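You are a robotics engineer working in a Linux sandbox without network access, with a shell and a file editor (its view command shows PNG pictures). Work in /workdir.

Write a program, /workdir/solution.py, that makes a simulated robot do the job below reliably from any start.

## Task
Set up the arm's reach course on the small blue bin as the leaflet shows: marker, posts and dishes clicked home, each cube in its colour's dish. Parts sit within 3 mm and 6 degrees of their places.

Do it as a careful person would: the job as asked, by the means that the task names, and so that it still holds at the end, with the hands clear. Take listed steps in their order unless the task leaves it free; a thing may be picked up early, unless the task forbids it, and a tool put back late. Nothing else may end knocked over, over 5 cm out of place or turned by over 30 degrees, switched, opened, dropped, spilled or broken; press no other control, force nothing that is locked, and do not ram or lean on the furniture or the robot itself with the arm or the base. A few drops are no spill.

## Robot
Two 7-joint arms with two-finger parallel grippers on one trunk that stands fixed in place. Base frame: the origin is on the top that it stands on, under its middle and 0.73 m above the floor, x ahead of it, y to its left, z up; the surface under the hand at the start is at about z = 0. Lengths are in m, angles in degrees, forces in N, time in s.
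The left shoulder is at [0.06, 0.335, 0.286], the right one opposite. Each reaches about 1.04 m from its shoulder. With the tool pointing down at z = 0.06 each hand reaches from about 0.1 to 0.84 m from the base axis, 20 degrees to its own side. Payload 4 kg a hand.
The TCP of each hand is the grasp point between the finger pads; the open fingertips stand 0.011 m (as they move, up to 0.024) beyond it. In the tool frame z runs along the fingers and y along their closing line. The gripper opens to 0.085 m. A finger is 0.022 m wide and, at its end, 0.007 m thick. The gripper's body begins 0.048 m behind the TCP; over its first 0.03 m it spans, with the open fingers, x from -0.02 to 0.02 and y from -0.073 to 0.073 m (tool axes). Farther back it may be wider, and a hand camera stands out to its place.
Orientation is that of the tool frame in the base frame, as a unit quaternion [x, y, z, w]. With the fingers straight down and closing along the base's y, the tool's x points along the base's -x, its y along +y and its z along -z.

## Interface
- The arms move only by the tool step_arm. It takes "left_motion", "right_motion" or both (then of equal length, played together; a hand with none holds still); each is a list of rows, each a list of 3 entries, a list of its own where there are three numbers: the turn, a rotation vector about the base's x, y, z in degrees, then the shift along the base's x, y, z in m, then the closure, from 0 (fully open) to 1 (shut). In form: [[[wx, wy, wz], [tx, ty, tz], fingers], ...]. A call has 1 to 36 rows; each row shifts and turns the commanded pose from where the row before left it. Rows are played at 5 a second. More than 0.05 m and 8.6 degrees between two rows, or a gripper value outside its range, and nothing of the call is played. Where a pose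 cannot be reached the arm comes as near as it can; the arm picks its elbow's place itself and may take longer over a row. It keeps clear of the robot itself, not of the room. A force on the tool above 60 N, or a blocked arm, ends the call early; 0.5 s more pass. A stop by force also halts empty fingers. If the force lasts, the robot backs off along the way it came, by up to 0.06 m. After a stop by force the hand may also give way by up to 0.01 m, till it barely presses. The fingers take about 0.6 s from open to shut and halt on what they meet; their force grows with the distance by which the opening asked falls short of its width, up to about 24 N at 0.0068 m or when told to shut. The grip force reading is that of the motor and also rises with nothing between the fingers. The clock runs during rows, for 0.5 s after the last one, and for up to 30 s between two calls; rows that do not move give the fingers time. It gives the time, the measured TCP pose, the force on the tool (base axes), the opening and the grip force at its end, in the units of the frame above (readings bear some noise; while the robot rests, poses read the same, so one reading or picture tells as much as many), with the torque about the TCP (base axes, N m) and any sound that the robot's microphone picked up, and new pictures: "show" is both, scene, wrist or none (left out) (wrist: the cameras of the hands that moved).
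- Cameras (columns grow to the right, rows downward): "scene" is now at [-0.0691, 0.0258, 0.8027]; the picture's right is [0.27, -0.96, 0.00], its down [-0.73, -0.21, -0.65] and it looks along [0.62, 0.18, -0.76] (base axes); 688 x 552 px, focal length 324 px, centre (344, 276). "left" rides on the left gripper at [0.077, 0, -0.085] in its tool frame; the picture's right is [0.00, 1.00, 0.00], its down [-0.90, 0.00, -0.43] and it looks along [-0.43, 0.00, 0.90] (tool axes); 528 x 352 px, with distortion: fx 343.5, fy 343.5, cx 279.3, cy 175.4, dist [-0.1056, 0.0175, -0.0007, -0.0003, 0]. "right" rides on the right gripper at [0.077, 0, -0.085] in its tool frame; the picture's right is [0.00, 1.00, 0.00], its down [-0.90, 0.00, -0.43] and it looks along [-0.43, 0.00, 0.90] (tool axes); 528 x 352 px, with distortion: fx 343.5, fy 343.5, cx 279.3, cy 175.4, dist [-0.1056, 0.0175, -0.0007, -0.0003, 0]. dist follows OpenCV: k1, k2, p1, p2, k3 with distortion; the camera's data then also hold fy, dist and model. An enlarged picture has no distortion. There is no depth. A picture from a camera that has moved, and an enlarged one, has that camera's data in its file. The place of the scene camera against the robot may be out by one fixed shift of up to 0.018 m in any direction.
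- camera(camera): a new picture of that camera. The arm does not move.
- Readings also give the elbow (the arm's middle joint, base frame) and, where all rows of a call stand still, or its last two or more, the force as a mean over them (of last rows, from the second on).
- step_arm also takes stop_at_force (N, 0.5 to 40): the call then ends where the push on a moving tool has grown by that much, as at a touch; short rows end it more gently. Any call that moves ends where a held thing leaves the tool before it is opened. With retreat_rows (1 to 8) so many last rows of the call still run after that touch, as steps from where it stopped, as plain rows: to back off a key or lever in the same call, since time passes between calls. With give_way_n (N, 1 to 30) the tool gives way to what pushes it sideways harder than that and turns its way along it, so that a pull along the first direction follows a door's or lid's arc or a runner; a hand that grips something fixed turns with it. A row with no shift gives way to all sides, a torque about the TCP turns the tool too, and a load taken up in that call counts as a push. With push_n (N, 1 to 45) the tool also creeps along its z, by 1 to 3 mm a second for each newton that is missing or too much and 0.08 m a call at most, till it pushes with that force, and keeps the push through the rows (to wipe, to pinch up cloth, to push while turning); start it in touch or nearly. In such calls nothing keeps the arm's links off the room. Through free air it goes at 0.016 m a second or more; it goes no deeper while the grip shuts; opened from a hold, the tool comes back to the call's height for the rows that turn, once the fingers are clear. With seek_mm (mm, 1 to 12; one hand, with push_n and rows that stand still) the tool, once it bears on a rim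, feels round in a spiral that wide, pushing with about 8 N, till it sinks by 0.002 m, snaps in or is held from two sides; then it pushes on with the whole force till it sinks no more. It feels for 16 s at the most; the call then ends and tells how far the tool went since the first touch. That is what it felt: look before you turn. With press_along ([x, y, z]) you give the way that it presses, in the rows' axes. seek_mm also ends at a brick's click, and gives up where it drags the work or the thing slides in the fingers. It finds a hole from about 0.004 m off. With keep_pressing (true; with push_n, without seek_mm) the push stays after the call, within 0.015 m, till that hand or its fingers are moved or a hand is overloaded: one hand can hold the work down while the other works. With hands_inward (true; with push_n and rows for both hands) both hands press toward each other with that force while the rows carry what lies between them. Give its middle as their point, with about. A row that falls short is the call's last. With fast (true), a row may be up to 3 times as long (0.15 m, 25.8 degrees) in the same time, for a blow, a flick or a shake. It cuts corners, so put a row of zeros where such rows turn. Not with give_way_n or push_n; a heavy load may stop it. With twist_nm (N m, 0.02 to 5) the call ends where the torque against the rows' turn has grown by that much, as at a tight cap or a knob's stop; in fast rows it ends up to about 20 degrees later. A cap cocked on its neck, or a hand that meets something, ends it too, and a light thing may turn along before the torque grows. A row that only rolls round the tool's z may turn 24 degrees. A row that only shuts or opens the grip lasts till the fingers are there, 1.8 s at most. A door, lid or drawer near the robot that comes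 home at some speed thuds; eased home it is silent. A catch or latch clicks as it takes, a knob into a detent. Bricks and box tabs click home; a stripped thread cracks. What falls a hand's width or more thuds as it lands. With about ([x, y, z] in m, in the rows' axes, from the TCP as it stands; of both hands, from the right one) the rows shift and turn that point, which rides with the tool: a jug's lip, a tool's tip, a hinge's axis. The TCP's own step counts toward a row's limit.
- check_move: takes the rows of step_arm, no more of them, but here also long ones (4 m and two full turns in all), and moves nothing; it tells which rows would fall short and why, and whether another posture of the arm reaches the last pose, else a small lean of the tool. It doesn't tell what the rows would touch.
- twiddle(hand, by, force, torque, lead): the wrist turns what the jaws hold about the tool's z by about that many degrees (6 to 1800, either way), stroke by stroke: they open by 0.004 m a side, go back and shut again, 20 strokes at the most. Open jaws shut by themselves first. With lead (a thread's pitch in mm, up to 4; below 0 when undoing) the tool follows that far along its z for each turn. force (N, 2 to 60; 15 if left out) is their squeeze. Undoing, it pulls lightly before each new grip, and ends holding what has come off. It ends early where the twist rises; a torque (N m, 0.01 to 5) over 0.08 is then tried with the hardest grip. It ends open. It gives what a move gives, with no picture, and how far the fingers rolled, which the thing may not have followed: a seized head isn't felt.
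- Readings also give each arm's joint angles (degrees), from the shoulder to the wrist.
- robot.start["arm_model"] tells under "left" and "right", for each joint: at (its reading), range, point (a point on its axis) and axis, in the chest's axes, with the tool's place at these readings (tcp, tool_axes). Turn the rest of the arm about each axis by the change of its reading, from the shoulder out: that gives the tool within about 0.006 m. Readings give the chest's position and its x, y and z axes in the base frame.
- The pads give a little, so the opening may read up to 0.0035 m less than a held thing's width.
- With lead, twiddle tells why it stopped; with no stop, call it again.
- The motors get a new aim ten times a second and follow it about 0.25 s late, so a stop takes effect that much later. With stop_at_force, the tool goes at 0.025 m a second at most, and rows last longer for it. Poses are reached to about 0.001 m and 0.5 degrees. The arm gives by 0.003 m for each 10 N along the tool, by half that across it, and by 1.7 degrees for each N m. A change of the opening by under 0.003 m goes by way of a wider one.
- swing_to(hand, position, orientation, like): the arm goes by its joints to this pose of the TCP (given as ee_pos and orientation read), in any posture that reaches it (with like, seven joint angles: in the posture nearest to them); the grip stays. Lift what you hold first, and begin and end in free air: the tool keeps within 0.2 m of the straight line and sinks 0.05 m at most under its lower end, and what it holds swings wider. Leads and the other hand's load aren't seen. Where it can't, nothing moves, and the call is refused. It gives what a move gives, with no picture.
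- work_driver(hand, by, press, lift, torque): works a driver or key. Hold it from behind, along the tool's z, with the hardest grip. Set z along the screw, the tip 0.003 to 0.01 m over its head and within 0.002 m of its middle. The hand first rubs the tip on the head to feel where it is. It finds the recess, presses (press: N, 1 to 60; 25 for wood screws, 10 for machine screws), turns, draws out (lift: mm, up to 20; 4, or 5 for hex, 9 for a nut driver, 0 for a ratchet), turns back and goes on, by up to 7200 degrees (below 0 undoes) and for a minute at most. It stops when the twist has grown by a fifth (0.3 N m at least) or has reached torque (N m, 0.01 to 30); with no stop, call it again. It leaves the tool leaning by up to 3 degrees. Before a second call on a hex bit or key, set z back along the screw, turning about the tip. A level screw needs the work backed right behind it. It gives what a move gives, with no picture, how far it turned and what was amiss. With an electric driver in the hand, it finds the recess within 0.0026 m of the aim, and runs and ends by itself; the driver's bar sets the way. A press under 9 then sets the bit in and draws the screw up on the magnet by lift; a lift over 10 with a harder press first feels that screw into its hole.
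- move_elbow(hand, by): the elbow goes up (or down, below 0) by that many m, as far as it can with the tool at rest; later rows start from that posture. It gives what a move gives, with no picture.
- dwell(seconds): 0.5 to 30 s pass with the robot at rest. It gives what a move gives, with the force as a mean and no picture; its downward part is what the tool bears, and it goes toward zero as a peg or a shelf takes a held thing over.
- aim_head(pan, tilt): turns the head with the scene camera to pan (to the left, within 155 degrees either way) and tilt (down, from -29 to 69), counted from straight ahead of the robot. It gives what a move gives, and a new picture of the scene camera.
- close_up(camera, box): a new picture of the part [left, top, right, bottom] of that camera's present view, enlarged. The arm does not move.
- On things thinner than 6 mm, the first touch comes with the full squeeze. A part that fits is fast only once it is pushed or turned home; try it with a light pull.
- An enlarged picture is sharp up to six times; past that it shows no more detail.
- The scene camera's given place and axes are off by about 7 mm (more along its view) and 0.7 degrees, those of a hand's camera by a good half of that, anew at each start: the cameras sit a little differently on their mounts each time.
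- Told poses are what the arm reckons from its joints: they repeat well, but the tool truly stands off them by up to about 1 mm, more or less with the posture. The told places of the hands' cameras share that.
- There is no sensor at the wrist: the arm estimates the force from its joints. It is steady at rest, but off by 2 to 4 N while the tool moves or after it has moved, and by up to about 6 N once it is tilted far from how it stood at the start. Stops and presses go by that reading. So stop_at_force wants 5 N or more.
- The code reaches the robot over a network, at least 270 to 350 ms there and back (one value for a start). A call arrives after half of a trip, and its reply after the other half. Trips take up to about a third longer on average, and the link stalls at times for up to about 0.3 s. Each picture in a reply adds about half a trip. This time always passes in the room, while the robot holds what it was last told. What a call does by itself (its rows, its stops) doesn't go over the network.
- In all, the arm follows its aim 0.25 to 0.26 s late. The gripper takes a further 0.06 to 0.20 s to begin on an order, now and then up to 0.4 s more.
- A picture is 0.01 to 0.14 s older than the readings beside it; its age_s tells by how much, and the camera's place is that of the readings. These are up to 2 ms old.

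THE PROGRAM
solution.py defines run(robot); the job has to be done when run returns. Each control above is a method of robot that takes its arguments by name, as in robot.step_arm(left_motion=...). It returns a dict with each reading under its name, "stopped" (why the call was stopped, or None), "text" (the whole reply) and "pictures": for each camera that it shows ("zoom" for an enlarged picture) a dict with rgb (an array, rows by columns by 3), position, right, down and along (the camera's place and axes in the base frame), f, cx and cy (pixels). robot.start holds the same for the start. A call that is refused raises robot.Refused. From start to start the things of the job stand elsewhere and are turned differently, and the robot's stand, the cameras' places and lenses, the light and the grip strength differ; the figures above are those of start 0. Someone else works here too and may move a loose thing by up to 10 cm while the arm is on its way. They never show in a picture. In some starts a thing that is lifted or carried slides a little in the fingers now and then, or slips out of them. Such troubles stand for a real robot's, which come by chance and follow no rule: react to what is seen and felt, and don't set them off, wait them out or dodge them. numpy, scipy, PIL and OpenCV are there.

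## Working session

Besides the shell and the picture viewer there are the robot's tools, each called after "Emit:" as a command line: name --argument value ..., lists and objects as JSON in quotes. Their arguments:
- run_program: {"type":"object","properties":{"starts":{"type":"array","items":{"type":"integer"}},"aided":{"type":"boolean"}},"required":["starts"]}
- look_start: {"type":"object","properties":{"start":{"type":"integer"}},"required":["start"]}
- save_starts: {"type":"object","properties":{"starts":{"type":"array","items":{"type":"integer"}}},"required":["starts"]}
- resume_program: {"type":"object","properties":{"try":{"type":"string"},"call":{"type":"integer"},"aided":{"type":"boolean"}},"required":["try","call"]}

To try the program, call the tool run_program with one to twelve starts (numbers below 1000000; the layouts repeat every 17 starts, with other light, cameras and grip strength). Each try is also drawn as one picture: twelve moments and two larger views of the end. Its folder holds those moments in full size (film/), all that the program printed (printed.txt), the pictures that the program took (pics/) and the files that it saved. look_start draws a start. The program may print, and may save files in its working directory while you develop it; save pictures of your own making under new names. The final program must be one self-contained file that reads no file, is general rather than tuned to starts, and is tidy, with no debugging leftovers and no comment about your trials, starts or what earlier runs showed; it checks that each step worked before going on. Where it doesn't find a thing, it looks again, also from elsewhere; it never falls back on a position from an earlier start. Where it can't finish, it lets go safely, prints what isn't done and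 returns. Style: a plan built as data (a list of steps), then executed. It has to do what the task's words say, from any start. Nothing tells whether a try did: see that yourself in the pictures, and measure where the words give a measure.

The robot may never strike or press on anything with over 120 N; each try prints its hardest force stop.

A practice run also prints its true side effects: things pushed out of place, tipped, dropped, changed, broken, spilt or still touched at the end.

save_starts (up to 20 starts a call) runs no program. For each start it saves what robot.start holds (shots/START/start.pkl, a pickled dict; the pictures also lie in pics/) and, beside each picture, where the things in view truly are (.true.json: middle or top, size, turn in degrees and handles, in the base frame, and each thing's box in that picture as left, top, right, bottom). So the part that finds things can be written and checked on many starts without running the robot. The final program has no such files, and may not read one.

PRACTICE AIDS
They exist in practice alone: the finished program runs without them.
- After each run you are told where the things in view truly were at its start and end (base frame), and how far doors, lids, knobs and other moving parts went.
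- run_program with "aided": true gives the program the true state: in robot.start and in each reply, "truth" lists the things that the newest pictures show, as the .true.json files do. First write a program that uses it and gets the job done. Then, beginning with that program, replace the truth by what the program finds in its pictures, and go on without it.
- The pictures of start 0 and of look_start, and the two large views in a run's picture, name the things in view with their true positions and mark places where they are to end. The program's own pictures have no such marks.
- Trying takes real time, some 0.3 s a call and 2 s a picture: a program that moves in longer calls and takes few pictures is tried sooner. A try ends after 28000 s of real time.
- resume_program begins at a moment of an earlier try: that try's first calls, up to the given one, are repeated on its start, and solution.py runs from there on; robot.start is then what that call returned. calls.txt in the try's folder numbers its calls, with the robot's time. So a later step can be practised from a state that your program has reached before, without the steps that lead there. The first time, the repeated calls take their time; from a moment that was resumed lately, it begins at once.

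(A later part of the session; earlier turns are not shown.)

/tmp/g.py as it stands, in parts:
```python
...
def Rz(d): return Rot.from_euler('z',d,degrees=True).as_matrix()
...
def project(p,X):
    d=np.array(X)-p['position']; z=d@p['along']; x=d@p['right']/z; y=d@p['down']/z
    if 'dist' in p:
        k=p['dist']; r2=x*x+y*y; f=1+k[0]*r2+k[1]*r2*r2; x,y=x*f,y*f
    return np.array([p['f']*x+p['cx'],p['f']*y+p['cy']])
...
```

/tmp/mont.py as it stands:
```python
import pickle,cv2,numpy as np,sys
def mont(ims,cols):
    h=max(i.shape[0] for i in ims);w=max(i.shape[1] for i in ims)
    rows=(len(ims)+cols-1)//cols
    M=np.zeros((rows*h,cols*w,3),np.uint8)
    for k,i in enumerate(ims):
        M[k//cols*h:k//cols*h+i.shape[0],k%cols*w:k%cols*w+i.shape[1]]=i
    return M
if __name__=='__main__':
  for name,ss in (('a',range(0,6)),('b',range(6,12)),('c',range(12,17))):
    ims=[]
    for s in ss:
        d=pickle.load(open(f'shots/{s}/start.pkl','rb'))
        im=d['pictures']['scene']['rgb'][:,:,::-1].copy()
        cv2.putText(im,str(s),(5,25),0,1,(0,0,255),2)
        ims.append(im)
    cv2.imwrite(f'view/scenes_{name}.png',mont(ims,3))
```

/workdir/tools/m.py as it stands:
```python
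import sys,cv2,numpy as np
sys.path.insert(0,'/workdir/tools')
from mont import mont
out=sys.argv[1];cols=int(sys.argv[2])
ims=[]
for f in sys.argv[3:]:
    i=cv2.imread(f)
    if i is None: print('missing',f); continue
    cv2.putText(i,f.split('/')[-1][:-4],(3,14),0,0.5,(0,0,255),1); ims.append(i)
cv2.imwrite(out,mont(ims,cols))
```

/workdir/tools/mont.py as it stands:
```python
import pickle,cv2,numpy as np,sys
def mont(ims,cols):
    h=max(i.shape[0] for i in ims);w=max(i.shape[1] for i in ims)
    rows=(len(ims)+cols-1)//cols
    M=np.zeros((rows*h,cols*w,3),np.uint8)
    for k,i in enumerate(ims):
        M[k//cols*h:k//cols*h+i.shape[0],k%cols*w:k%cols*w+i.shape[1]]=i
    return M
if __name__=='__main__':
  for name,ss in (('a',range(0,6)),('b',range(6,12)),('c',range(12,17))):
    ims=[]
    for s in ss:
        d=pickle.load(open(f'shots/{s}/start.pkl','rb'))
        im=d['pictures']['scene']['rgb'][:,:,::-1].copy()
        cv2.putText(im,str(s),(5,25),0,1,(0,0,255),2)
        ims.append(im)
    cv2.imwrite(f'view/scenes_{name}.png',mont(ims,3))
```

Emit:
run_program --starts '[19,20,21,22,24,25]' --aided true

```text
start 19: the program ran to its end; ended at 36 s after 14 calls; force stops 0; side effects: none; picture: runs/008_start19/film.png
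truly, at the start (base frame, m): target cube middle [0.891, 0.313, 0.016], turned -115.0 degrees; target cube middle [0.536, 0.556, 0.016], turned 5.0 degrees; target cube middle [0.855, 0.366, 0.016], turned -77.0 degrees; target cube middle [0.748, 0.446, 0.016], turned 92.0 degrees; start marker middle [0.41, 0.038, 0.015], turned -32.0 degrees; target post middle [0.484, -0.005, 0.025], turned -101.0 degrees; target post middle [0.5, 0.083, 0.038], turned 40.0 degrees; target dish middle [0.837, 0.26, 0.012], turned 74.0 degrees; target post middle [0.388, 0.217, 0.045], turned 40.0 degrees; target dish middle [0.596, 0.51, 0.012], turned 11.0 degrees; target post middle [0.462, 0.128, 0.052], turned 40.0 degrees; target dish middle [0.773, 0.335, 0.012], turned -164.0 degrees; peg plate middle [0.592, 0.228, 0.125], turned 45.0 degrees; small bin lid middle [0.59, 0.23, 0.119], turned 45.0 degrees; post holder middle [0.462, 0.128, 0.009], turned 40.0 degrees; small bin middle [0.59, 0.23, 0.063], turned 45.0 degrees
truly, at the end (base frame, m): target cube middle [0.891, 0.313, 0.016], turned -115.0 degrees; target cube middle [0.536, 0.556, 0.016], turned 5.0 degrees; target cube middle [0.855, 0.366, 0.016], turned -77.0 degrees; target cube middle [0.748, 0.446, 0.016], turned 92.0 degrees; start marker middle [0.41, 0.038, 0.015], turned -32.0 degrees; target post middle [0.484, -0.005, 0.025], turned -101.0 degrees; target post middle [0.5, 0.083, 0.038], turned 40.0 degrees; target post middle [0.388, 0.217, 0.045], turned 40.0 degrees; target dish middle [0.596, 0.51, 0.012], turned 11.0 degrees; target post middle [0.462, 0.128, 0.052], turned 40.0 degrees; peg plate middle [0.592, 0.228, 0.125], turned 45.0 degrees; small bin lid middle [0.59, 0.23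, 0.119], turned 45.0 degrees; small bin middle [0.59, 0.23, 0.063], turned 45.0 degrees; post holder middle [0.462, 0.128, 0.009], turned 40.0 degrees
t0 1198.0373256206512
right swing [ 0.25 -0.55  0.35] -> [0.2493, -0.5495, 0.3496] t 4.4 want [-49.  -3.  -0. 101.  -0.  81. 109.] got [-37.4, -3.3, 11.3, 101.8, 0.6, 81.3, 108.6] None
left swing [0.4552 0.0491 0.3917] -> [0.4548, 0.0493, 0.392] t 20.1 want [  46.   36.    0.   45.   19.  113. -132.] got [47.5, 35.6, 3.1, 45.5, 17.5, 113.2, -130.0] None
left swing [0.5848 0.2298 0.344 ] -> [0.585, 0.23, 0.3434] t 22.8 want [  20.   42.    0.   41.   17.  109. -137.] got [20.3, 42.4, 2.1, 40.8, 15.2, 109.1, -136.0] None
left swing [0.6555 0.3774 0.354 ] -> [0.6551, 0.3784, 0.3542] t 24.9 want [   5.   40.    0.   44.   19.   95. -135.] got [5.5, 39.5, 1.3, 44.0, 18.3, 94.5, -134.2] None
left swing [0.5172 0.4577 0.3382] -> [0.5171, 0.4575, 0.3381] t 30.5 want [ -0.   8.   0. 101.  31.  54. -53.] got [-1.8, 7.9, -1.9, 101.0, 31.0, 54.0, -52.9] None
left swing [0.4987 0.3046 0.4153] -> [0.4981, 0.3046, 0.4148] t 35.4 want [ 16.  27.   0.  55.  20. 111.  16.] got [15.1, 27.4, -1.5, 55.5, 20.2, 111.3, 16.1] None
t1 1254.2126610279083 56.17533802986145

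start 20: the program ran to its end; ended at 52 s after 14 calls; force stops 0; side effects: none; picture: runs/008_start20/film.png
truly, at the start (base frame, m): target cube middle [0.376, 0.312, 0.016], turned -13.0 degrees; target cube middle [0.02, 0.136, 0.016], turned 114.0 degrees; target cube middle [0.292, 0.337, 0.016], turned -112.0 degrees; target cube middle [0.09, 0.223, 0.016], turned 173.0 degrees; start marker middle [0.117, -0.18, 0.015], turned -49.0 degrees; target post middle [0.107, -0.117, 0.025], turned 33.0 degrees; target dish middle [0.175, 0.367, 0.012], turned -145.0 degrees; target post middle [0.355, -0.105, 0.038], turned 91.0 degrees; target dish middle [0.462, 0.286, 0.012], turned 92.0 degrees; target post middle [0.181, -0.109, 0.045], turned 91.0 degrees; target dish middle [0.193, 0.268, 0.012], turned 114.0 degrees; target post middle [0.297, -0.106, 0.052], turned 91.0 degrees; target dish middle [0.366, 0.232, 0.012], turned 84.0 degrees; peg plate middle [0.258, 0.08, 0.125], turned 90.0 degrees; small bin lid middle [0.255, 0.08, 0.119], turned 90.0 degrees; power lead middle [0.35, 0.565, 0.003]
truly, at the end (base frame, m): target cube middle [0.376, 0.312, 0.016], turned -13.0 degrees; target cube middle [0.02, 0.136, 0.016], turned 114.0 degrees; target cube middle [0.292, 0.337, 0.016], turned -112.0 degrees; target cube middle [0.09, 0.223, 0.016], turned 173.0 degrees; start marker middle [0.117, -0.18, 0.015], turned -49.0 degrees; target post middle [0.107, -0.117, 0.025], turned 33.0 degrees; target dish middle [0.175, 0.367, 0.012], turned -145.0 degrees; target post middle [0.355, -0.105, 0.038], turned 91.0 degrees; target post middle [0.181, -0.109, 0.045], turned 91.0 degrees; target dish middle [0.193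, 0.268, 0.012], turned 114.0 degrees; target post middle [0.297, -0.106, 0.052], turned 91.0 degrees; target dish middle [0.366, 0.232, 0.012], turned 84.0 degrees; peg plate middle [0.258, 0.08, 0.125], turned 90.0 degrees; small bin lid middle [0.255, 0.08, 0.119], turned 90.0 degrees; wheel roller middle [0.143, -0.597, 0.02], turned 90.0 degrees; wheel roller middle [0.143, -0.649, 0.02], turned 90.0 degrees
t0 1198.0983364582062
right swing [ 0.25 -0.55  0.35] -> [0.2496, -0.5496, 0.3499] t 5.2 want [-49.  -3.  -0. 101.  -0.  82. 109.] got [-45.8, -3.0, 3.6, 101.5, 0.1, 81.4, 109.1] None
left swing [ 0.2969 -0.1143  0.3923] -> [0.2966, -0.1138, 0.3928] t 20.8 want [ 50.  34.   0.  47. -20. 108. 115.] got [48.8, 34.3, -3.3, 47.4, -18.4, 107.7, 114.3] None
left swing [0.2528 0.0847 0.3445] -> [0.2525, 0.0851, 0.3444] t 24.2 want [ 41.  11.   0.  90. -11.  95. 139.] got [38.4, 11.3, -3.3, 90.1, -10.2, 94.4, 138.5] None
left swing [0.1974 0.2333 0.3547] -> [0.1975, 0.2341, 0.3546] t 26.5 want [ 41.  -7.   0. 107.   3.  97. 138.] got [36.1, -7.0, -3.3, 106.7, 2.8, 97.3, 139.2] None
left swing [0.0399 0.1899 0.3386] -> [0.0405, 0.1897, 0.3384] t 43.4 want [  93.    1.    0.  109.   -3.  102. -170.] got [69.9, 1.5, -22.6, 108.0, -2.2, 102.0, -170.1] None
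left swing [0.1363 0.08   0.4169] -> [0.136, 0.0799, 0.4169] t 50.7 want [ 54.  -1.   0.  90. -17. 102. -55.] got [48.7, -0.3, -4.9, 90.2, -16.4, 102.2, -55.2] None
t1 1272.6285750865936 74.5302402973175

start 21: the program crashed; ended at 0 s after 0 calls; force stops 0; side effects: none; picture: runs/008_start21/film.png
truly, at the start (base frame, m): target cube middle [0.9, 0.291, 0.016], turned 169.0 degrees; target cube middle [0.653, 0.573, 0.016], turned 71.0 degrees; target cube middle [0.729, 0.492, 0.016], turned 21.0 degrees; start marker middle [0.558, 0.052, 0.015], turned 134.0 degrees; target post middle [0.418, -0.054, 0.025], turned -82.0 degrees; target dish middle [0.723, 0.406, 0.012], turned -46.0 degrees; target post middle [0.497, 0.01, 0.038], turned 44.0 degrees; target dish middle [0.826, 0.243, 0.012], turned -73.0 degrees; target post middle [0.377, 0.136, 0.045], turned 44.0 degrees; target dish middle [0.639, 0.477, 0.012], turned 116.0 degrees; target post middle [0.457, 0.052, 0.052], turned 44.0 degrees; target dish middle [0.793, 0.353, 0.012], turned 128.0 degrees
truly, at the end (base frame, m): target cube middle [0.9, 0.291, 0.016], turned 169.0 degrees; target cube middle [0.653, 0.573, 0.016], turned 71.0 degrees; target cube middle [0.729, 0.492, 0.016], turned 21.0 degrees; start marker middle [0.558, 0.052, 0.015], turned 134.0 degrees; target post middle [0.418, -0.054, 0.025], turned -82.0 degrees; target dish middle [0.723, 0.406, 0.012], turned -46.0 degrees; target post middle [0.497, 0.01, 0.038], turned 44.0 degrees; target dish middle [0.826, 0.243, 0.012], turned -73.0 degrees; target post middle [0.377, 0.136, 0.045], turned 44.0 degrees; target dish middle [0.639, 0.477, 0.012], turned 116.0 degrees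; target post middle [0.457, 0.052, 0.052], turned 44.0 degrees; target dish middle [0.793, 0.353, 0.012], turned 128.0 degrees
t0 1235.616783618927
Traceback (most recent call last):
  File "solution.py", line 155, in run
    T=[t for t in robot.start['truth'] if t['name']=='peg plate'][0]
      ~~~~~~~~~~~~~~~~~~~~~~~~~~~~~~~~~~~~~~~~~~~~~~~~~~~~~~~~~~~^^^
IndexError: list index out of range

start 22: the program ran to its end; ended at 31 s after 14 calls; force stops 0; side effects: none; picture: runs/008_start22/film.png
truly, at the start (base frame, m): target cube middle [0.462, 0.452, 0.016], turned -86.0 degrees; target cube middle [0.651, 0.425, 0.016], turned 179.0 degrees; target cube middle [0.866, 0.335, 0.016], turned 77.0 degrees; start marker middle [0.518, 0.004, 0.015], turned 68.0 degrees; target post middle [0.599, -0.018, 0.025], turned -89.0 degrees; target dish middle [0.724, 0.381, 0.012], turned -13.0 degrees; target post middle [0.43, 0.132, 0.038], turned 39.0 degrees; target dish middle [0.755, 0.501, 0.012], turned 17.0 degrees; target post middle [0.321, 0.267, 0.045], turned 39.0 degrees; target dish middle [0.584, 0.483, 0.012], turned -107.0 degrees; target post middle [0.394, 0.177, 0.052], turned 39.0 degrees; course leaflet middle [0.296, 0.49, 0.133], turned 46.0 degrees; peg plate middle [0.592, 0.228, 0.125], turned 45.0 degrees; small bin lid middle [0.59, 0.23, 0.119], turned 45.0 degrees; small bin middle [0.59, 0.23, 0.063], turned 45.0 degrees
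truly, at the end (base frame, m): target cube middle [0.462, 0.452, 0.016], turned -86.0 degrees; target cube middle [0.866, 0.335, 0.016], turned 77.0 degrees; start marker middle [0.518, 0.004, 0.015], turned 68.0 degrees; target post middle [0.599, -0.018, 0.025], turned -89.0 degrees; target post middle [0.43, 0.132, 0.038], turned 39.0 degrees; target dish middle [0.755, 0.501, 0.012], turned 17.0 degrees; target post middle [0.321, 0.267, 0.045], turned 39.0 degrees; target dish middle [0.584, 0.483, 0.012], turned -107.0 degrees; target post middle [0.394, 0.177, 0.052], turned 39.0 degrees; peg plate middle [0.592, 0.228, 0.125], turned 45.0 degrees; small bin lid middle [0.59, 0.23, 0.119], turned 45.0 degrees; small bin middle [0.59, 0.23, 0.063], turned 45.0 degrees; course leaflet middle [0.302, 0.489, 0.133], turned 46.0 degrees; post holder middle [0.394, 0.177, 0.009], turned 39.0 degrees
t0 1197.3546674251556
right swing [ 0.25 -0.55  0.35] -> [0.2502, -0.5501, 0.3498] t 8.9 want [-49.  -3.  -0. 101.  -0.  81. 109.] got [-39.7, -3.2, 9.3, 101.7, 0.4, 81.2, 109.1] None
left swing [0.4552 0.0491 0.3917] -> [0.455, 0.0491, 0.3918] t 13.1 want [  46.   36.    0.   46.   19.  113. -132.] got [47.5, 35.5, 3.1, 45.7, 17.5, 113.0, -130.5] None
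left swing [0.5848 0.2298 0.344 ] -> [0.5848, 0.2301, 0.3441] t 16.1 want [  20.   42.    0.   41.   17.  109. -137.] got [20.7, 42.3, 2.6, 40.9, 15.3, 109.0, -136.0] None
left swing [0.6555 0.3774 0.354 ] -> [0.6555, 0.3779, 0.3542] t 18.6 want [   5.   40.    0.   44.   19.   95. -135.] got [5.7, 39.5, 1.3, 43.9, 18.5, 94.5, -134.3] None
left swing [0.5172 0.4577 0.3382] -> [0.5175, 0.4573, 0.3385] t 24.2 want [ -0.   8.   0. 101.  31.  54. -53.] got [-2.9, 7.9, -3.1, 100.9, 31.1, 54.2, -53.1] None
left swing [0.4987 0.3046 0.4153] -> [0.4984, 0.3047, 0.4152] t 29.3 want [ 16.  27.   0.  56.  20. 111.  16.] got [15.3, 27.1, -1.0, 55.7, 20.0, 110.9, 16.3] None
t1 1247.5166532993317 50.16198801994324

start 24: the program ran to its end; ended at 28 s after 14 calls; force stops 0; side effects: none; picture: runs/008_start24/film.png
truly, at the start (base frame, m): target cube middle [0.81, 0.404, 0.016], turned -122.0 degrees; target cube middle [0.575, 0.669, 0.016], turned -175.0 degrees; target cube middle [0.635, 0.57, 0.016], turned -28.0 degrees; target cube middle [0.653, 0.372, 0.016], turned -49.0 degrees; start marker middle [0.193, 0.17, 0.015], turned -177.0 degrees; target post middle [0.329, 0.433, 0.025], turned -43.0 degrees; target dish middle [0.715, 0.342, 0.012], turned 52.0 degrees; target post middle [0.447, 0.16, 0.038], turned 45.0 degrees; target dish middle [0.813, 0.294, 0.012], turned -13.0 degrees; target post middle [0.324, 0.283, 0.045], turned 45.0 degrees; target dish middle [0.658, 0.474, 0.012], turned 140.0 degrees; target post middle [0.406, 0.201, 0.052], turned 45.0 degrees; target dish middle [0.539, 0.56, 0.012], turned -47.0 degrees; peg plate middle [0.522, 0.298, 0.125], turned 45.0 degrees; course leaflet middle [0.251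, 0.605, 0.133], turned 59.0 degrees; small bin lid middle [0.52, 0.3, 0.119], turned 45.0 degrees
truly, at the end (base frame, m): target cube middle [0.81, 0.404, 0.016], turned -122.0 degrees; target cube middle [0.575, 0.669, 0.016], turned -175.0 degrees; target cube middle [0.635, 0.57, 0.016], turned -28.0 degrees; start marker middle [0.193, 0.17, 0.015], turned -177.0 degrees; target post middle [0.329, 0.433, 0.025], turned -43.0 degrees; target post middle [0.447, 0.16, 0.038], turned 45.0 degrees; target dish middle [0.813, 0.294, 0.012], turned -13.0 degrees; target post middle [0.324, 0.283, 0.045], turned 45.0 degrees; target dish middle [0.658, 0.474, 0.012], turned 140.0 degrees; target post middle [0.406, 0.201, 0.052], turned 45.0 degrees; target dish middle [0.539, 0.56, 0.012], turned -47.0 degrees; peg plate middle [0.522, 0.298, 0.125], turned 45.0 degrees; small bin lid middle [0.52, 0.3, 0.119], turned 45.0 degrees; small bin middle [0.52, 0.3, 0.063], turned 45.0 degrees; course leaflet middle [0.251, 0.605, 0.133], turned 59.0 degrees
t0 1232.002809047699
right swing [ 0.25 -0.55  0.35] -> [0.25, -0.5501, 0.3501] t 5.2 want [-49.  -3.  -0. 101.   0.  81. 109.] got [-46.8, -2.8, 2.5, 101.3, 0.1, 81.5, 109.3] None
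left swing [0.4016 0.1235 0.3922] -> [0.4019, 0.1229, 0.3922] t 9.2 want [  38.   27.    0.   60.   10.  113. -156.] got [38.2, 26.9, 0.3, 60.0, 9.8, 113.4, -155.6] None
left swing [0.5195 0.303  0.3444] -> [0.5197, 0.3032, 0.3439] t 12.0 want [  13.   30.    0.   62.   14.  101. -142.] got [14.1, 30.4, 3.1, 62.0, 12.8, 101.0, -140.8] None
left swing [0.5855 0.4474 0.354 ] -> [0.5854, 0.4474, 0.3539] t 14.3 want [  -2.   27.    0.   65.   19.   84. -131.] got [-2.6, 27.6, -0.8, 64.7, 19.3, 84.1, -131.0] None
left swing [0.4472 0.5277 0.3382] -> [0.447, 0.5279, 0.3381] t 20.5 want [-14.  -0.   0. 110.  26.  47. -38.] got [-15.8, -0.3, -1.6, 109.9, 25.7, 47.0, -37.6] None
left swing [0.439  0.3868 0.4167] -> [0.4387, 0.3867, 0.4171] t 26.6 want [  1.  21.   0.  63.  13. 112.  53.] got [0.4, 21.4, -0.6, 63.3, 12.8, 111.8, 53.0] None
t1 1274.134872674942 42.132065534591675

start 25: the program ran to its end; ended at 26 s after 14 calls; force stops 0; side effects: none; picture: runs/008_start25/film.png
truly, at the start (base frame, m): target cube middle [0.861, 0.38, 0.016], turned 134.0 degrees; target cube middle [0.661, 0.48, 0.016], turned -68.0 degrees; target cube middle [0.759, 0.435, 0.016], turned 72.0 degrees; target cube middle [0.614, 0.424, 0.016], turned 127.0 degrees; start marker middle [0.395, 0.201, 0.015], turned -32.0 degrees; target post middle [0.386, 0.331, 0.025], turned 0.0 degrees; target dish middle [0.718, 0.515, 0.012], turned -46.0 degrees; target post middle [0.473, 0.003, 0.038], turned 60.0 degrees; target dish middle [0.82, 0.228, 0.012], turned 66.0 degrees; target post middle [0.323, 0.091, 0.045], turned 60.0 degrees; target dish middle [0.687, 0.391, 0.012], turned -82.0 degrees; target post middle [0.423, 0.032, 0.052], turned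 60.0 degrees; target dish middle [0.788, 0.358, 0.012], turned 69.0 degrees; post holder middle [0.423, 0.032, 0.009], turned 60.0 degrees; peg plate middle [0.592, 0.228, 0.125], turned 45.0 degrees; small bin lid middle [0.59, 0.23, 0.119], turned 45.0 degrees
truly, at the end (base frame, m): target cube middle [0.861, 0.38, 0.016], turned 134.0 degrees; target cube middle [0.661, 0.48, 0.016], turned -68.0 degrees; target cube middle [0.759, 0.435, 0.016], turned 72.0 degrees; start marker middle [0.395, 0.201, 0.015], turned -32.0 degrees; target post middle [0.386, 0.331, 0.025], turned 0.0 degrees; target dish middle [0.718, 0.515, 0.012], turned -46.0 degrees; target post middle [0.473, 0.003, 0.038], turned 60.0 degrees; target post middle [0.323, 0.091, 0.045], turned 60.0 degrees; target post middle [0.423, 0.032, 0.052], turned 60.0 degrees; target dish middle [0.788, 0.358, 0.012], turned 69.0 degrees; peg plate middle [0.592, 0.228, 0.125], turned 45.0 degrees; small bin lid middle [0.59, 0.23, 0.119], turned 45.0 degrees; small bin middle [0.59, 0.23, 0.063], turned 45.0 degrees
t0 1197.1700387001038
right swing [ 0.25 -0.55  0.35] -> [0.25, -0.5505, 0.3496] t 5.1 want [-49.  -3.  -0. 101.  -0.  81. 109.] got [-47.8, -2.7, 1.9, 101.3, -0.2, 81.4, 109.7] None
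left swing [0.4552 0.0491 0.3917] -> [0.4547, 0.0489, 0.3914] t 9.2 want [  46.   36.    0.   46.   19.  113. -132.] got [46.3, 35.6, 0.1, 45.7, 19.0, 113.2, -131.4] None
left swing [0.5848 0.2298 0.344 ] -> [0.5851, 0.2302, 0.3441] t 11.9 want [  20.   42.    0.   41.   17.  109. -137.] got [20.3, 42.3, 2.2, 40.7, 15.2, 109.0, -135.9] None
left swing [0.6555 0.3774 0.354 ] -> [0.6556, 0.3778, 0.3537] t 14.3 want [   5.   40.    0.   44.   19.   95. -135.] got [5.5, 39.4, 1.4, 44.2, 18.1, 94.2, -134.3] None
left swing [0.5172 0.4577 0.3382] -> [0.5175, 0.4573, 0.3382] t 19.9 want [ -0.   8.   0. 101.  31.  54. -53.] got [-2.9, 7.9, -3.0, 100.9, 31.0, 54.1, -52.8] None
left swing [0.4987 0.3046 0.4153] -> [0.4982, 0.3045, 0.4149] t 24.8 want [ 16.  27.   0.  56.  20. 111.  16.] got [15.6, 27.3, -0.3, 55.5, 19.5, 111.1, 16.3] None
t1 1241.1379508972168 43.96791481971741
```

```bash
cd /workdir; grep -h "^t0\|^t1\|no view\|REFUSED" runs/008_start*/printed.txt
```

```text
t0 1198.0373256206512
t1 1254.2126610279083 56.17533802986145
t0 1198.0983364582062
t1 1272.6285750865936 74.5302402973175
t0 1235.616783618927
t0 1197.3546674251556
t1 1247.5166532993317 50.16198801994324
t0 1232.002809047699
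t1 1274.134872674942 42.132065534591675
t0 1197.1700387001038
t1 1241.1379508972168 43.96791481971741
```

```bash
cd /workdir; python3 tools/m.py view/a.png 3 runs/008_start{22,20}/v{0,1,2,3,4,4z}.png; python3 tools/m.py view/b.png 3 runs/008_start{19,24,25}/v4z.png
```

```text
(no output)
```

View /workdir/view/a.png

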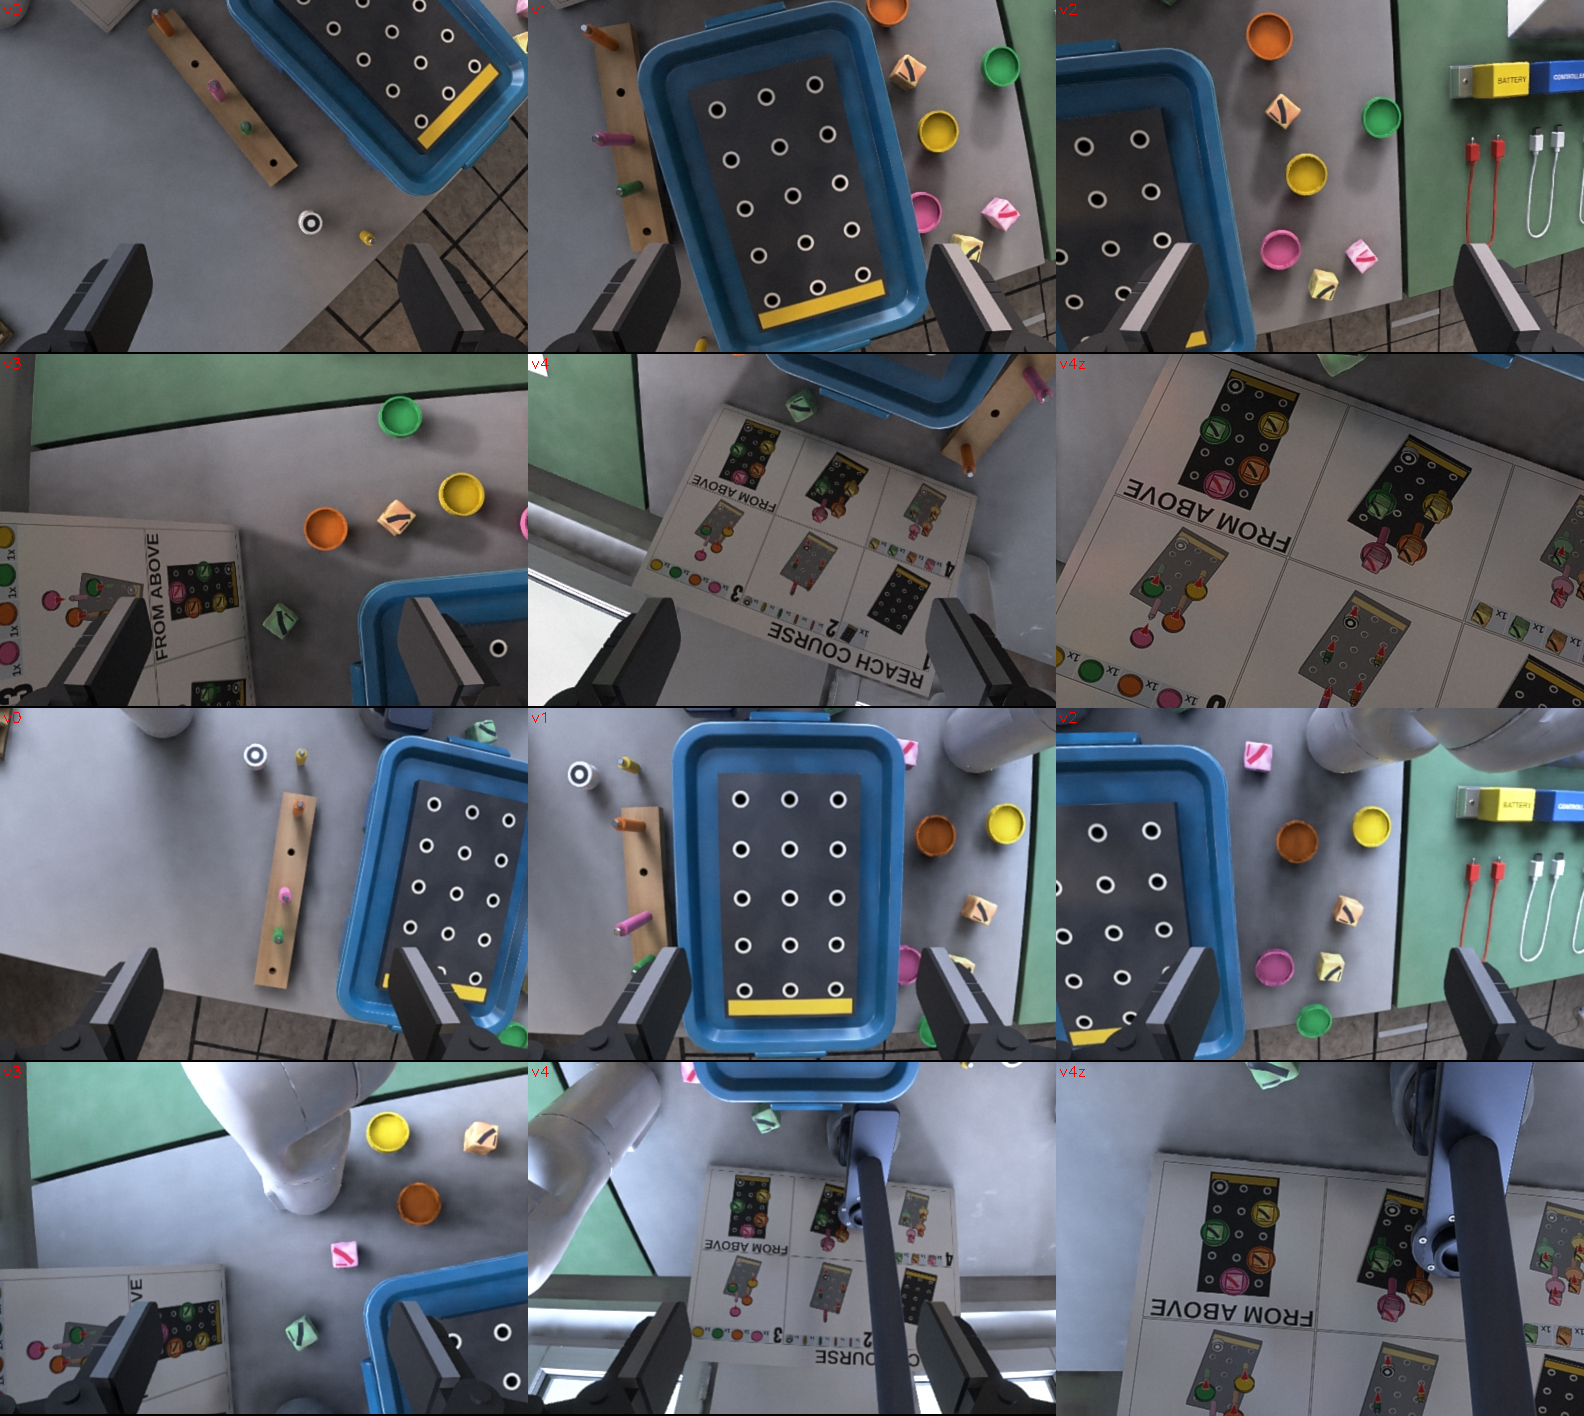

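View /workdir/view/b.png

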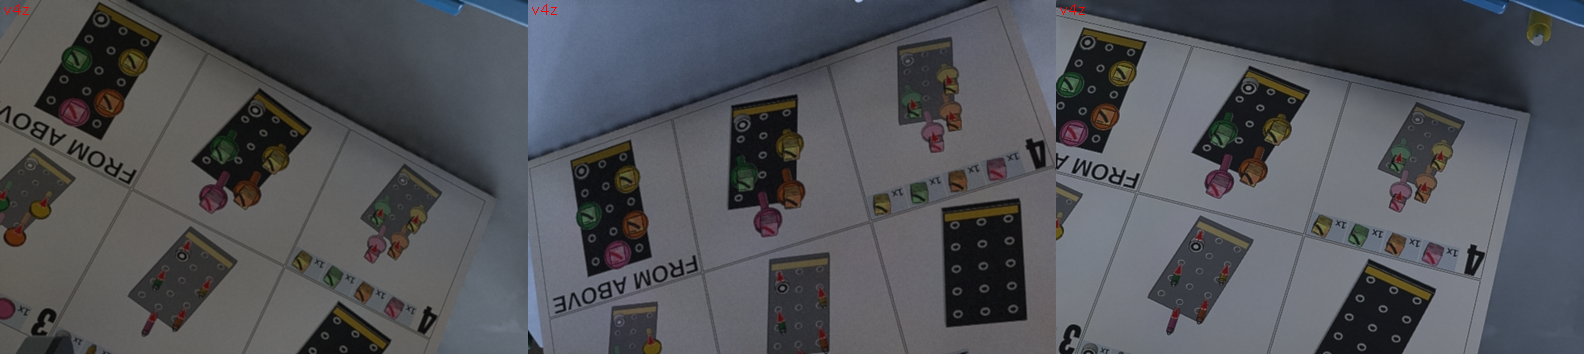

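```bash
cd /workdir; cat > tools/data.py <<'E'
import pickle,json,glob,os,numpy as np,cv2
def layout(s):
    th={}
    fs=glob.glob(f'/workdir/shots/{s%17}/pics/*.true.json')
    for f in fs:
        for t in json.load(open(f))['things']: th[(t['name'],tuple(np.round(t['centre'],2)))]=t
    return list(th.values())
def hand_pics():
    for s in range(17):
        d=pickle.load(open(f'/workdir/shots/{s}/start.pkl','rb'))
        for c in('left','right'):
            yield f's{s}{c}',d['pictures'][c],json.load(open(f'/workdir/shots/{s}/pics/000_{c}.true.json'))['things']
    for f in sorted(glob.glob('/workdir/runs/008_*/v?.pkl')):
        p,t=pickle.load(open(f,'rb')); yield f[14:],p,t
E
cat tools/base.py tools/kin.py > /tmp/g.py; cat >> /tmp/g.py <<'E'
import sys; sys.path.insert(0,'tools'); from data import *
import colorsys, collections
out=collections.defaultdict(list)
for nm,p,T in hand_pics():
    im=p['rgb'].astype(np.float32)+4
    sat=1-im.min(2)/im.max(2); ok=(sat<0.25)&(im.max(2)>60)&(im.max(2)<245)
    g=np.median(im[ok]/im[ok].mean(1,keepdims=True),0); im=im/g
    for t in T:
        k=t['name'].split()[-1]
        if k not in('cube','dish','post','marker','holder'): continue
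        X=np.array(t['centre']); 
        if k=='holder': X=X+[0,0,.009]+Rz(t['yaw'])@[0,0.03,0]
        u,v=project(p,X)
        if not(12<u<516 and 12<v<225): continue
        r={'cube':6,'dish':8,'post':2,'marker':5,'holder':3}[k]
        c=np.median(im[int(v)-r:int(v)+r+1,int(u)-r:int(u)+r+1].reshape(-1,3),0)
        h,s,vv=colorsys.rgb_to_hsv(*c)
        out[k].append((int(h*360),round(float(s),2),int(vv)))
for k in out: print(k,' '.join('%d/%.2f/%d'%x for x in sorted(out[k])))
p,T=pickle.load(open('runs/008_start24/v4.pkl','rb'))
outs=[]
for f,c,yaw in (('runs/008_start24/v4.pkl',[0.251,0.605],59),('runs/008_start22/v4.pkl',[0.302,0.489],46)):
    p,T=pickle.load(open(f,'rb'))
    us=np.arange(-0.25,0.25,0.0007); vs=np.arange(0.33,-0.03,-0.0007); lean=np.radians(27)
    X=np.r_[c,0]+np.stack(np.broadcast_arrays(us[None],-0.0965+vs[:,None]*np.sin(lean),vs[:,None]*np.cos(lean)),-1)@Rz(yaw).T
    uv=project(p,X.reshape(-1,3)).T.reshape(len(vs),len(us),2).astype(np.float32)
    im=cv2.remap(p['rgb'][:,:,::-1],uv[...,0],uv[...,1],cv2.INTER_CUBIC)
    im=np.clip(im*1.8,0,255).astype(np.uint8)
    for z in np.arange(0,0.33,0.05):
        y=int((0.33-z)/0.0007); cv2.line(im,(0,y),(im.shape[1],y),(0,255,255),1); cv2.putText(im,'%d'%round(z*1000),(0,y-2),0,0.4,(0,0,255),1)
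    for u in np.arange(-0.2,0.25,0.05):
        x=int((u+0.25)/0.0007); cv2.line(im,(x,0),(x,im.shape[0]),(0,255,255),1); cv2.putText(im,'%d'%round(u*1000),(x,12),0,0.4,(0,0,255),1)
    outs.append(im)
cv2.imwrite('view/a.png',np.hstack(outs))
E
python3 /tmp/g.py
```

```text
cube 22/0.37/161 22/0.54/177 24/0.32/170 24/0.46/218 26/0.32/180 26/0.43/186 27/0.38/237 27/0.44/207 28/0.30/250 29/0.36/173 30/0.36/240 31/0.37/255 33/0.31/204 35/0.34/193 41/0.38/171 48/0.33/201 69/0.23/142 71/0.29/215 111/0.20/83 121/0.20/164 123/0.21/106 124/0.19/133 126/0.19/133 126/0.21/96 126/0.23/136 127/0.18/136 128/0.19/157 129/0.16/181 129/0.19/173 129/0.20/212 135/0.27/99 138/0.27/142 142/0.27/62 149/0.25/172 163/0.26/152 173/0.18/216 208/0.67/143 268/0.16/245 306/0.23/176 310/0.18/210 324/0.40/164 326/0.25/230 327/0.29/138 330/0.26/144 330/0.33/149 331/0.42/213 332/0.31/189 334/0.38/165 336/0.33/242 336/0.41/149 337/0.40/176 338/0.38/166 340/0.33/166 341/0.25/268 341/0.39/155 342/0.47/237
post 13/0.19/132 21/0.68/99 21/0.79/85 22/0.70/100 22/0.72/96 23/0.60/79 23/0.61/139 23/0.65/67 23/0.65/80 23/0.66/132 23/0.73/156 23/0.75/90 23/0.75/145 23/0.76/156 23/0.77/169 23/0.79/84 23/0.79/90 23/0.79/104 23/0.81/110 24/0.67/235 24/0.75/117 24/0.75/128 24/0.75/133 24/0.75/156 25/0.63/97 25/0.72/169 25/0.73/166 25/0.74/138 25/0.77/160 25/0.78/125 26/0.54/133 26/0.73/145 26/0.76/189 26/0.76/204 26/0.77/121 26/0.78/146 26/0.79/234 27/0.76/193 28/0.74/124 40/0.62/133 44/0.25/107 44/0.59/164 45/0.67/105 45/0.75/128 46/0.61/174 47/0.72/151 48/0.46/137 48/0.56/87 48/0.63/203 48/0.64/75 48/0.73/102 49/0.43/57 49/0.61/166 49/0.63/116 49/0.74/209 50/0.72/120 51/0.73/143 51/0.75/235 52/0.52/109 53/0.55/74 55/0.74/185 59/0.44/92 60/0.32/162 93/0.34/61 100/0.33/72 104/0.41/51 108/0.45/118 113/0.49/73 118/0.33/110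 123/0.47/113 129/0.47/169 132/0.53/175 133/0.44/130 133/0.51/141 133/0.52/173 133/0.53/195 133/0.54/135 134/0.52/159 134/0.54/108 135/0.43/65 135/0.45/101 135/0.52/116 135/0.54/138 135/0.57/131 136/0.46/89 137/0.52/133 138/0.51/100 138/0.54/103 146/0.58/129 151/0.55/64 286/0.38/74 301/0.36/86 303/0.33/84 303/0.42/155 311/0.40/92 312/0.29/253 315/0.42/76 318/0.42/204 320/0.40/175 320/0.44/135 320/0.44/148 323/0.40/250 323/0.45/185 325/0.41/132 325/0.46/205 325/0.46/207 326/0.45/217 326/0.48/137 327/0.46/192 327/0.46/196 328/0.46/174 328/0.48/189 330/0.45/131 330/0.47/134 331/0.47/223 333/0.47/89 334/0.44/162 335/0.45/194 336/0.48/213 339/0.38/226 343/0.40/112 344/0.52/121 347/0.49/242 349/0.40/98
dish 23/0.76/189 23/0.77/119 23/0.77/130 23/0.78/131 23/0.79/144 23/0.80/101 24/0.76/130 24/0.77/161 24/0.78/116 24/0.78/119 24/0.79/168 24/0.79/183 24/0.79/186 24/0.81/162 25/0.77/172 25/0.79/130 25/0.80/156 25/0.81/199 26/0.78/206 26/0.79/246 27/0.71/122 27/0.77/188 28/0.76/215 45/0.71/103 45/0.79/91 46/0.76/98 46/0.81/172 47/0.81/183 48/0.76/106 48/0.78/109 48/0.80/222 48/0.81/183 49/0.78/192 49/0.79/177 52/0.74/276 52/0.76/189 52/0.76/254 53/0.76/253 134/0.57/79 137/0.60/152 138/0.61/155 139/0.61/147 142/0.58/111 144/0.64/134 208/0.75/112 304/0.42/216 307/0.41/210 310/0.47/89 311/0.42/185 318/0.46/205 320/0.47/193 326/0.50/181 327/0.46/150 329/0.50/187 329/0.50/230 330/0.51/176 333/0.50/120 335/0.53/114 338/0.54/105
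holder 22/0.34/123 29/0.31/125 29/0.37/202 29/0.38/112 30/0.14/107 30/0.34/152 30/0.34/175 30/0.35/138 30/0.35/146 30/0.36/121 30/0.36/160 30/0.36/164 30/0.37/177 30/0.37/204 31/0.33/137 31/0.34/109 31/0.34/159 31/0.34/184 31/0.35/110 31/0.35/123 31/0.35/143 31/0.37/136 31/0.38/197 32/0.30/86 32/0.33/113 32/0.34/130 33/0.24/117 33/0.30/117 34/0.19/103
marker 26/0.09/102 29/0.09/147 32/0.08/202 46/0.03/178 56/0.03/143 64/0.01/135 69/0.01/110 122/0.01/141 151/0.00/227 195/0.02/222 195/0.05/129 199/0.06/152 205/0.18/232 206/0.05/147 208/0.52/89 211/0.10/173 212/0.07/78 212/0.11/122 215/0.05/132 216/0.03/209 216/0.23/188 220/0.14/83 223/0.06/78 241/0.07/86 345/0.00/160
```

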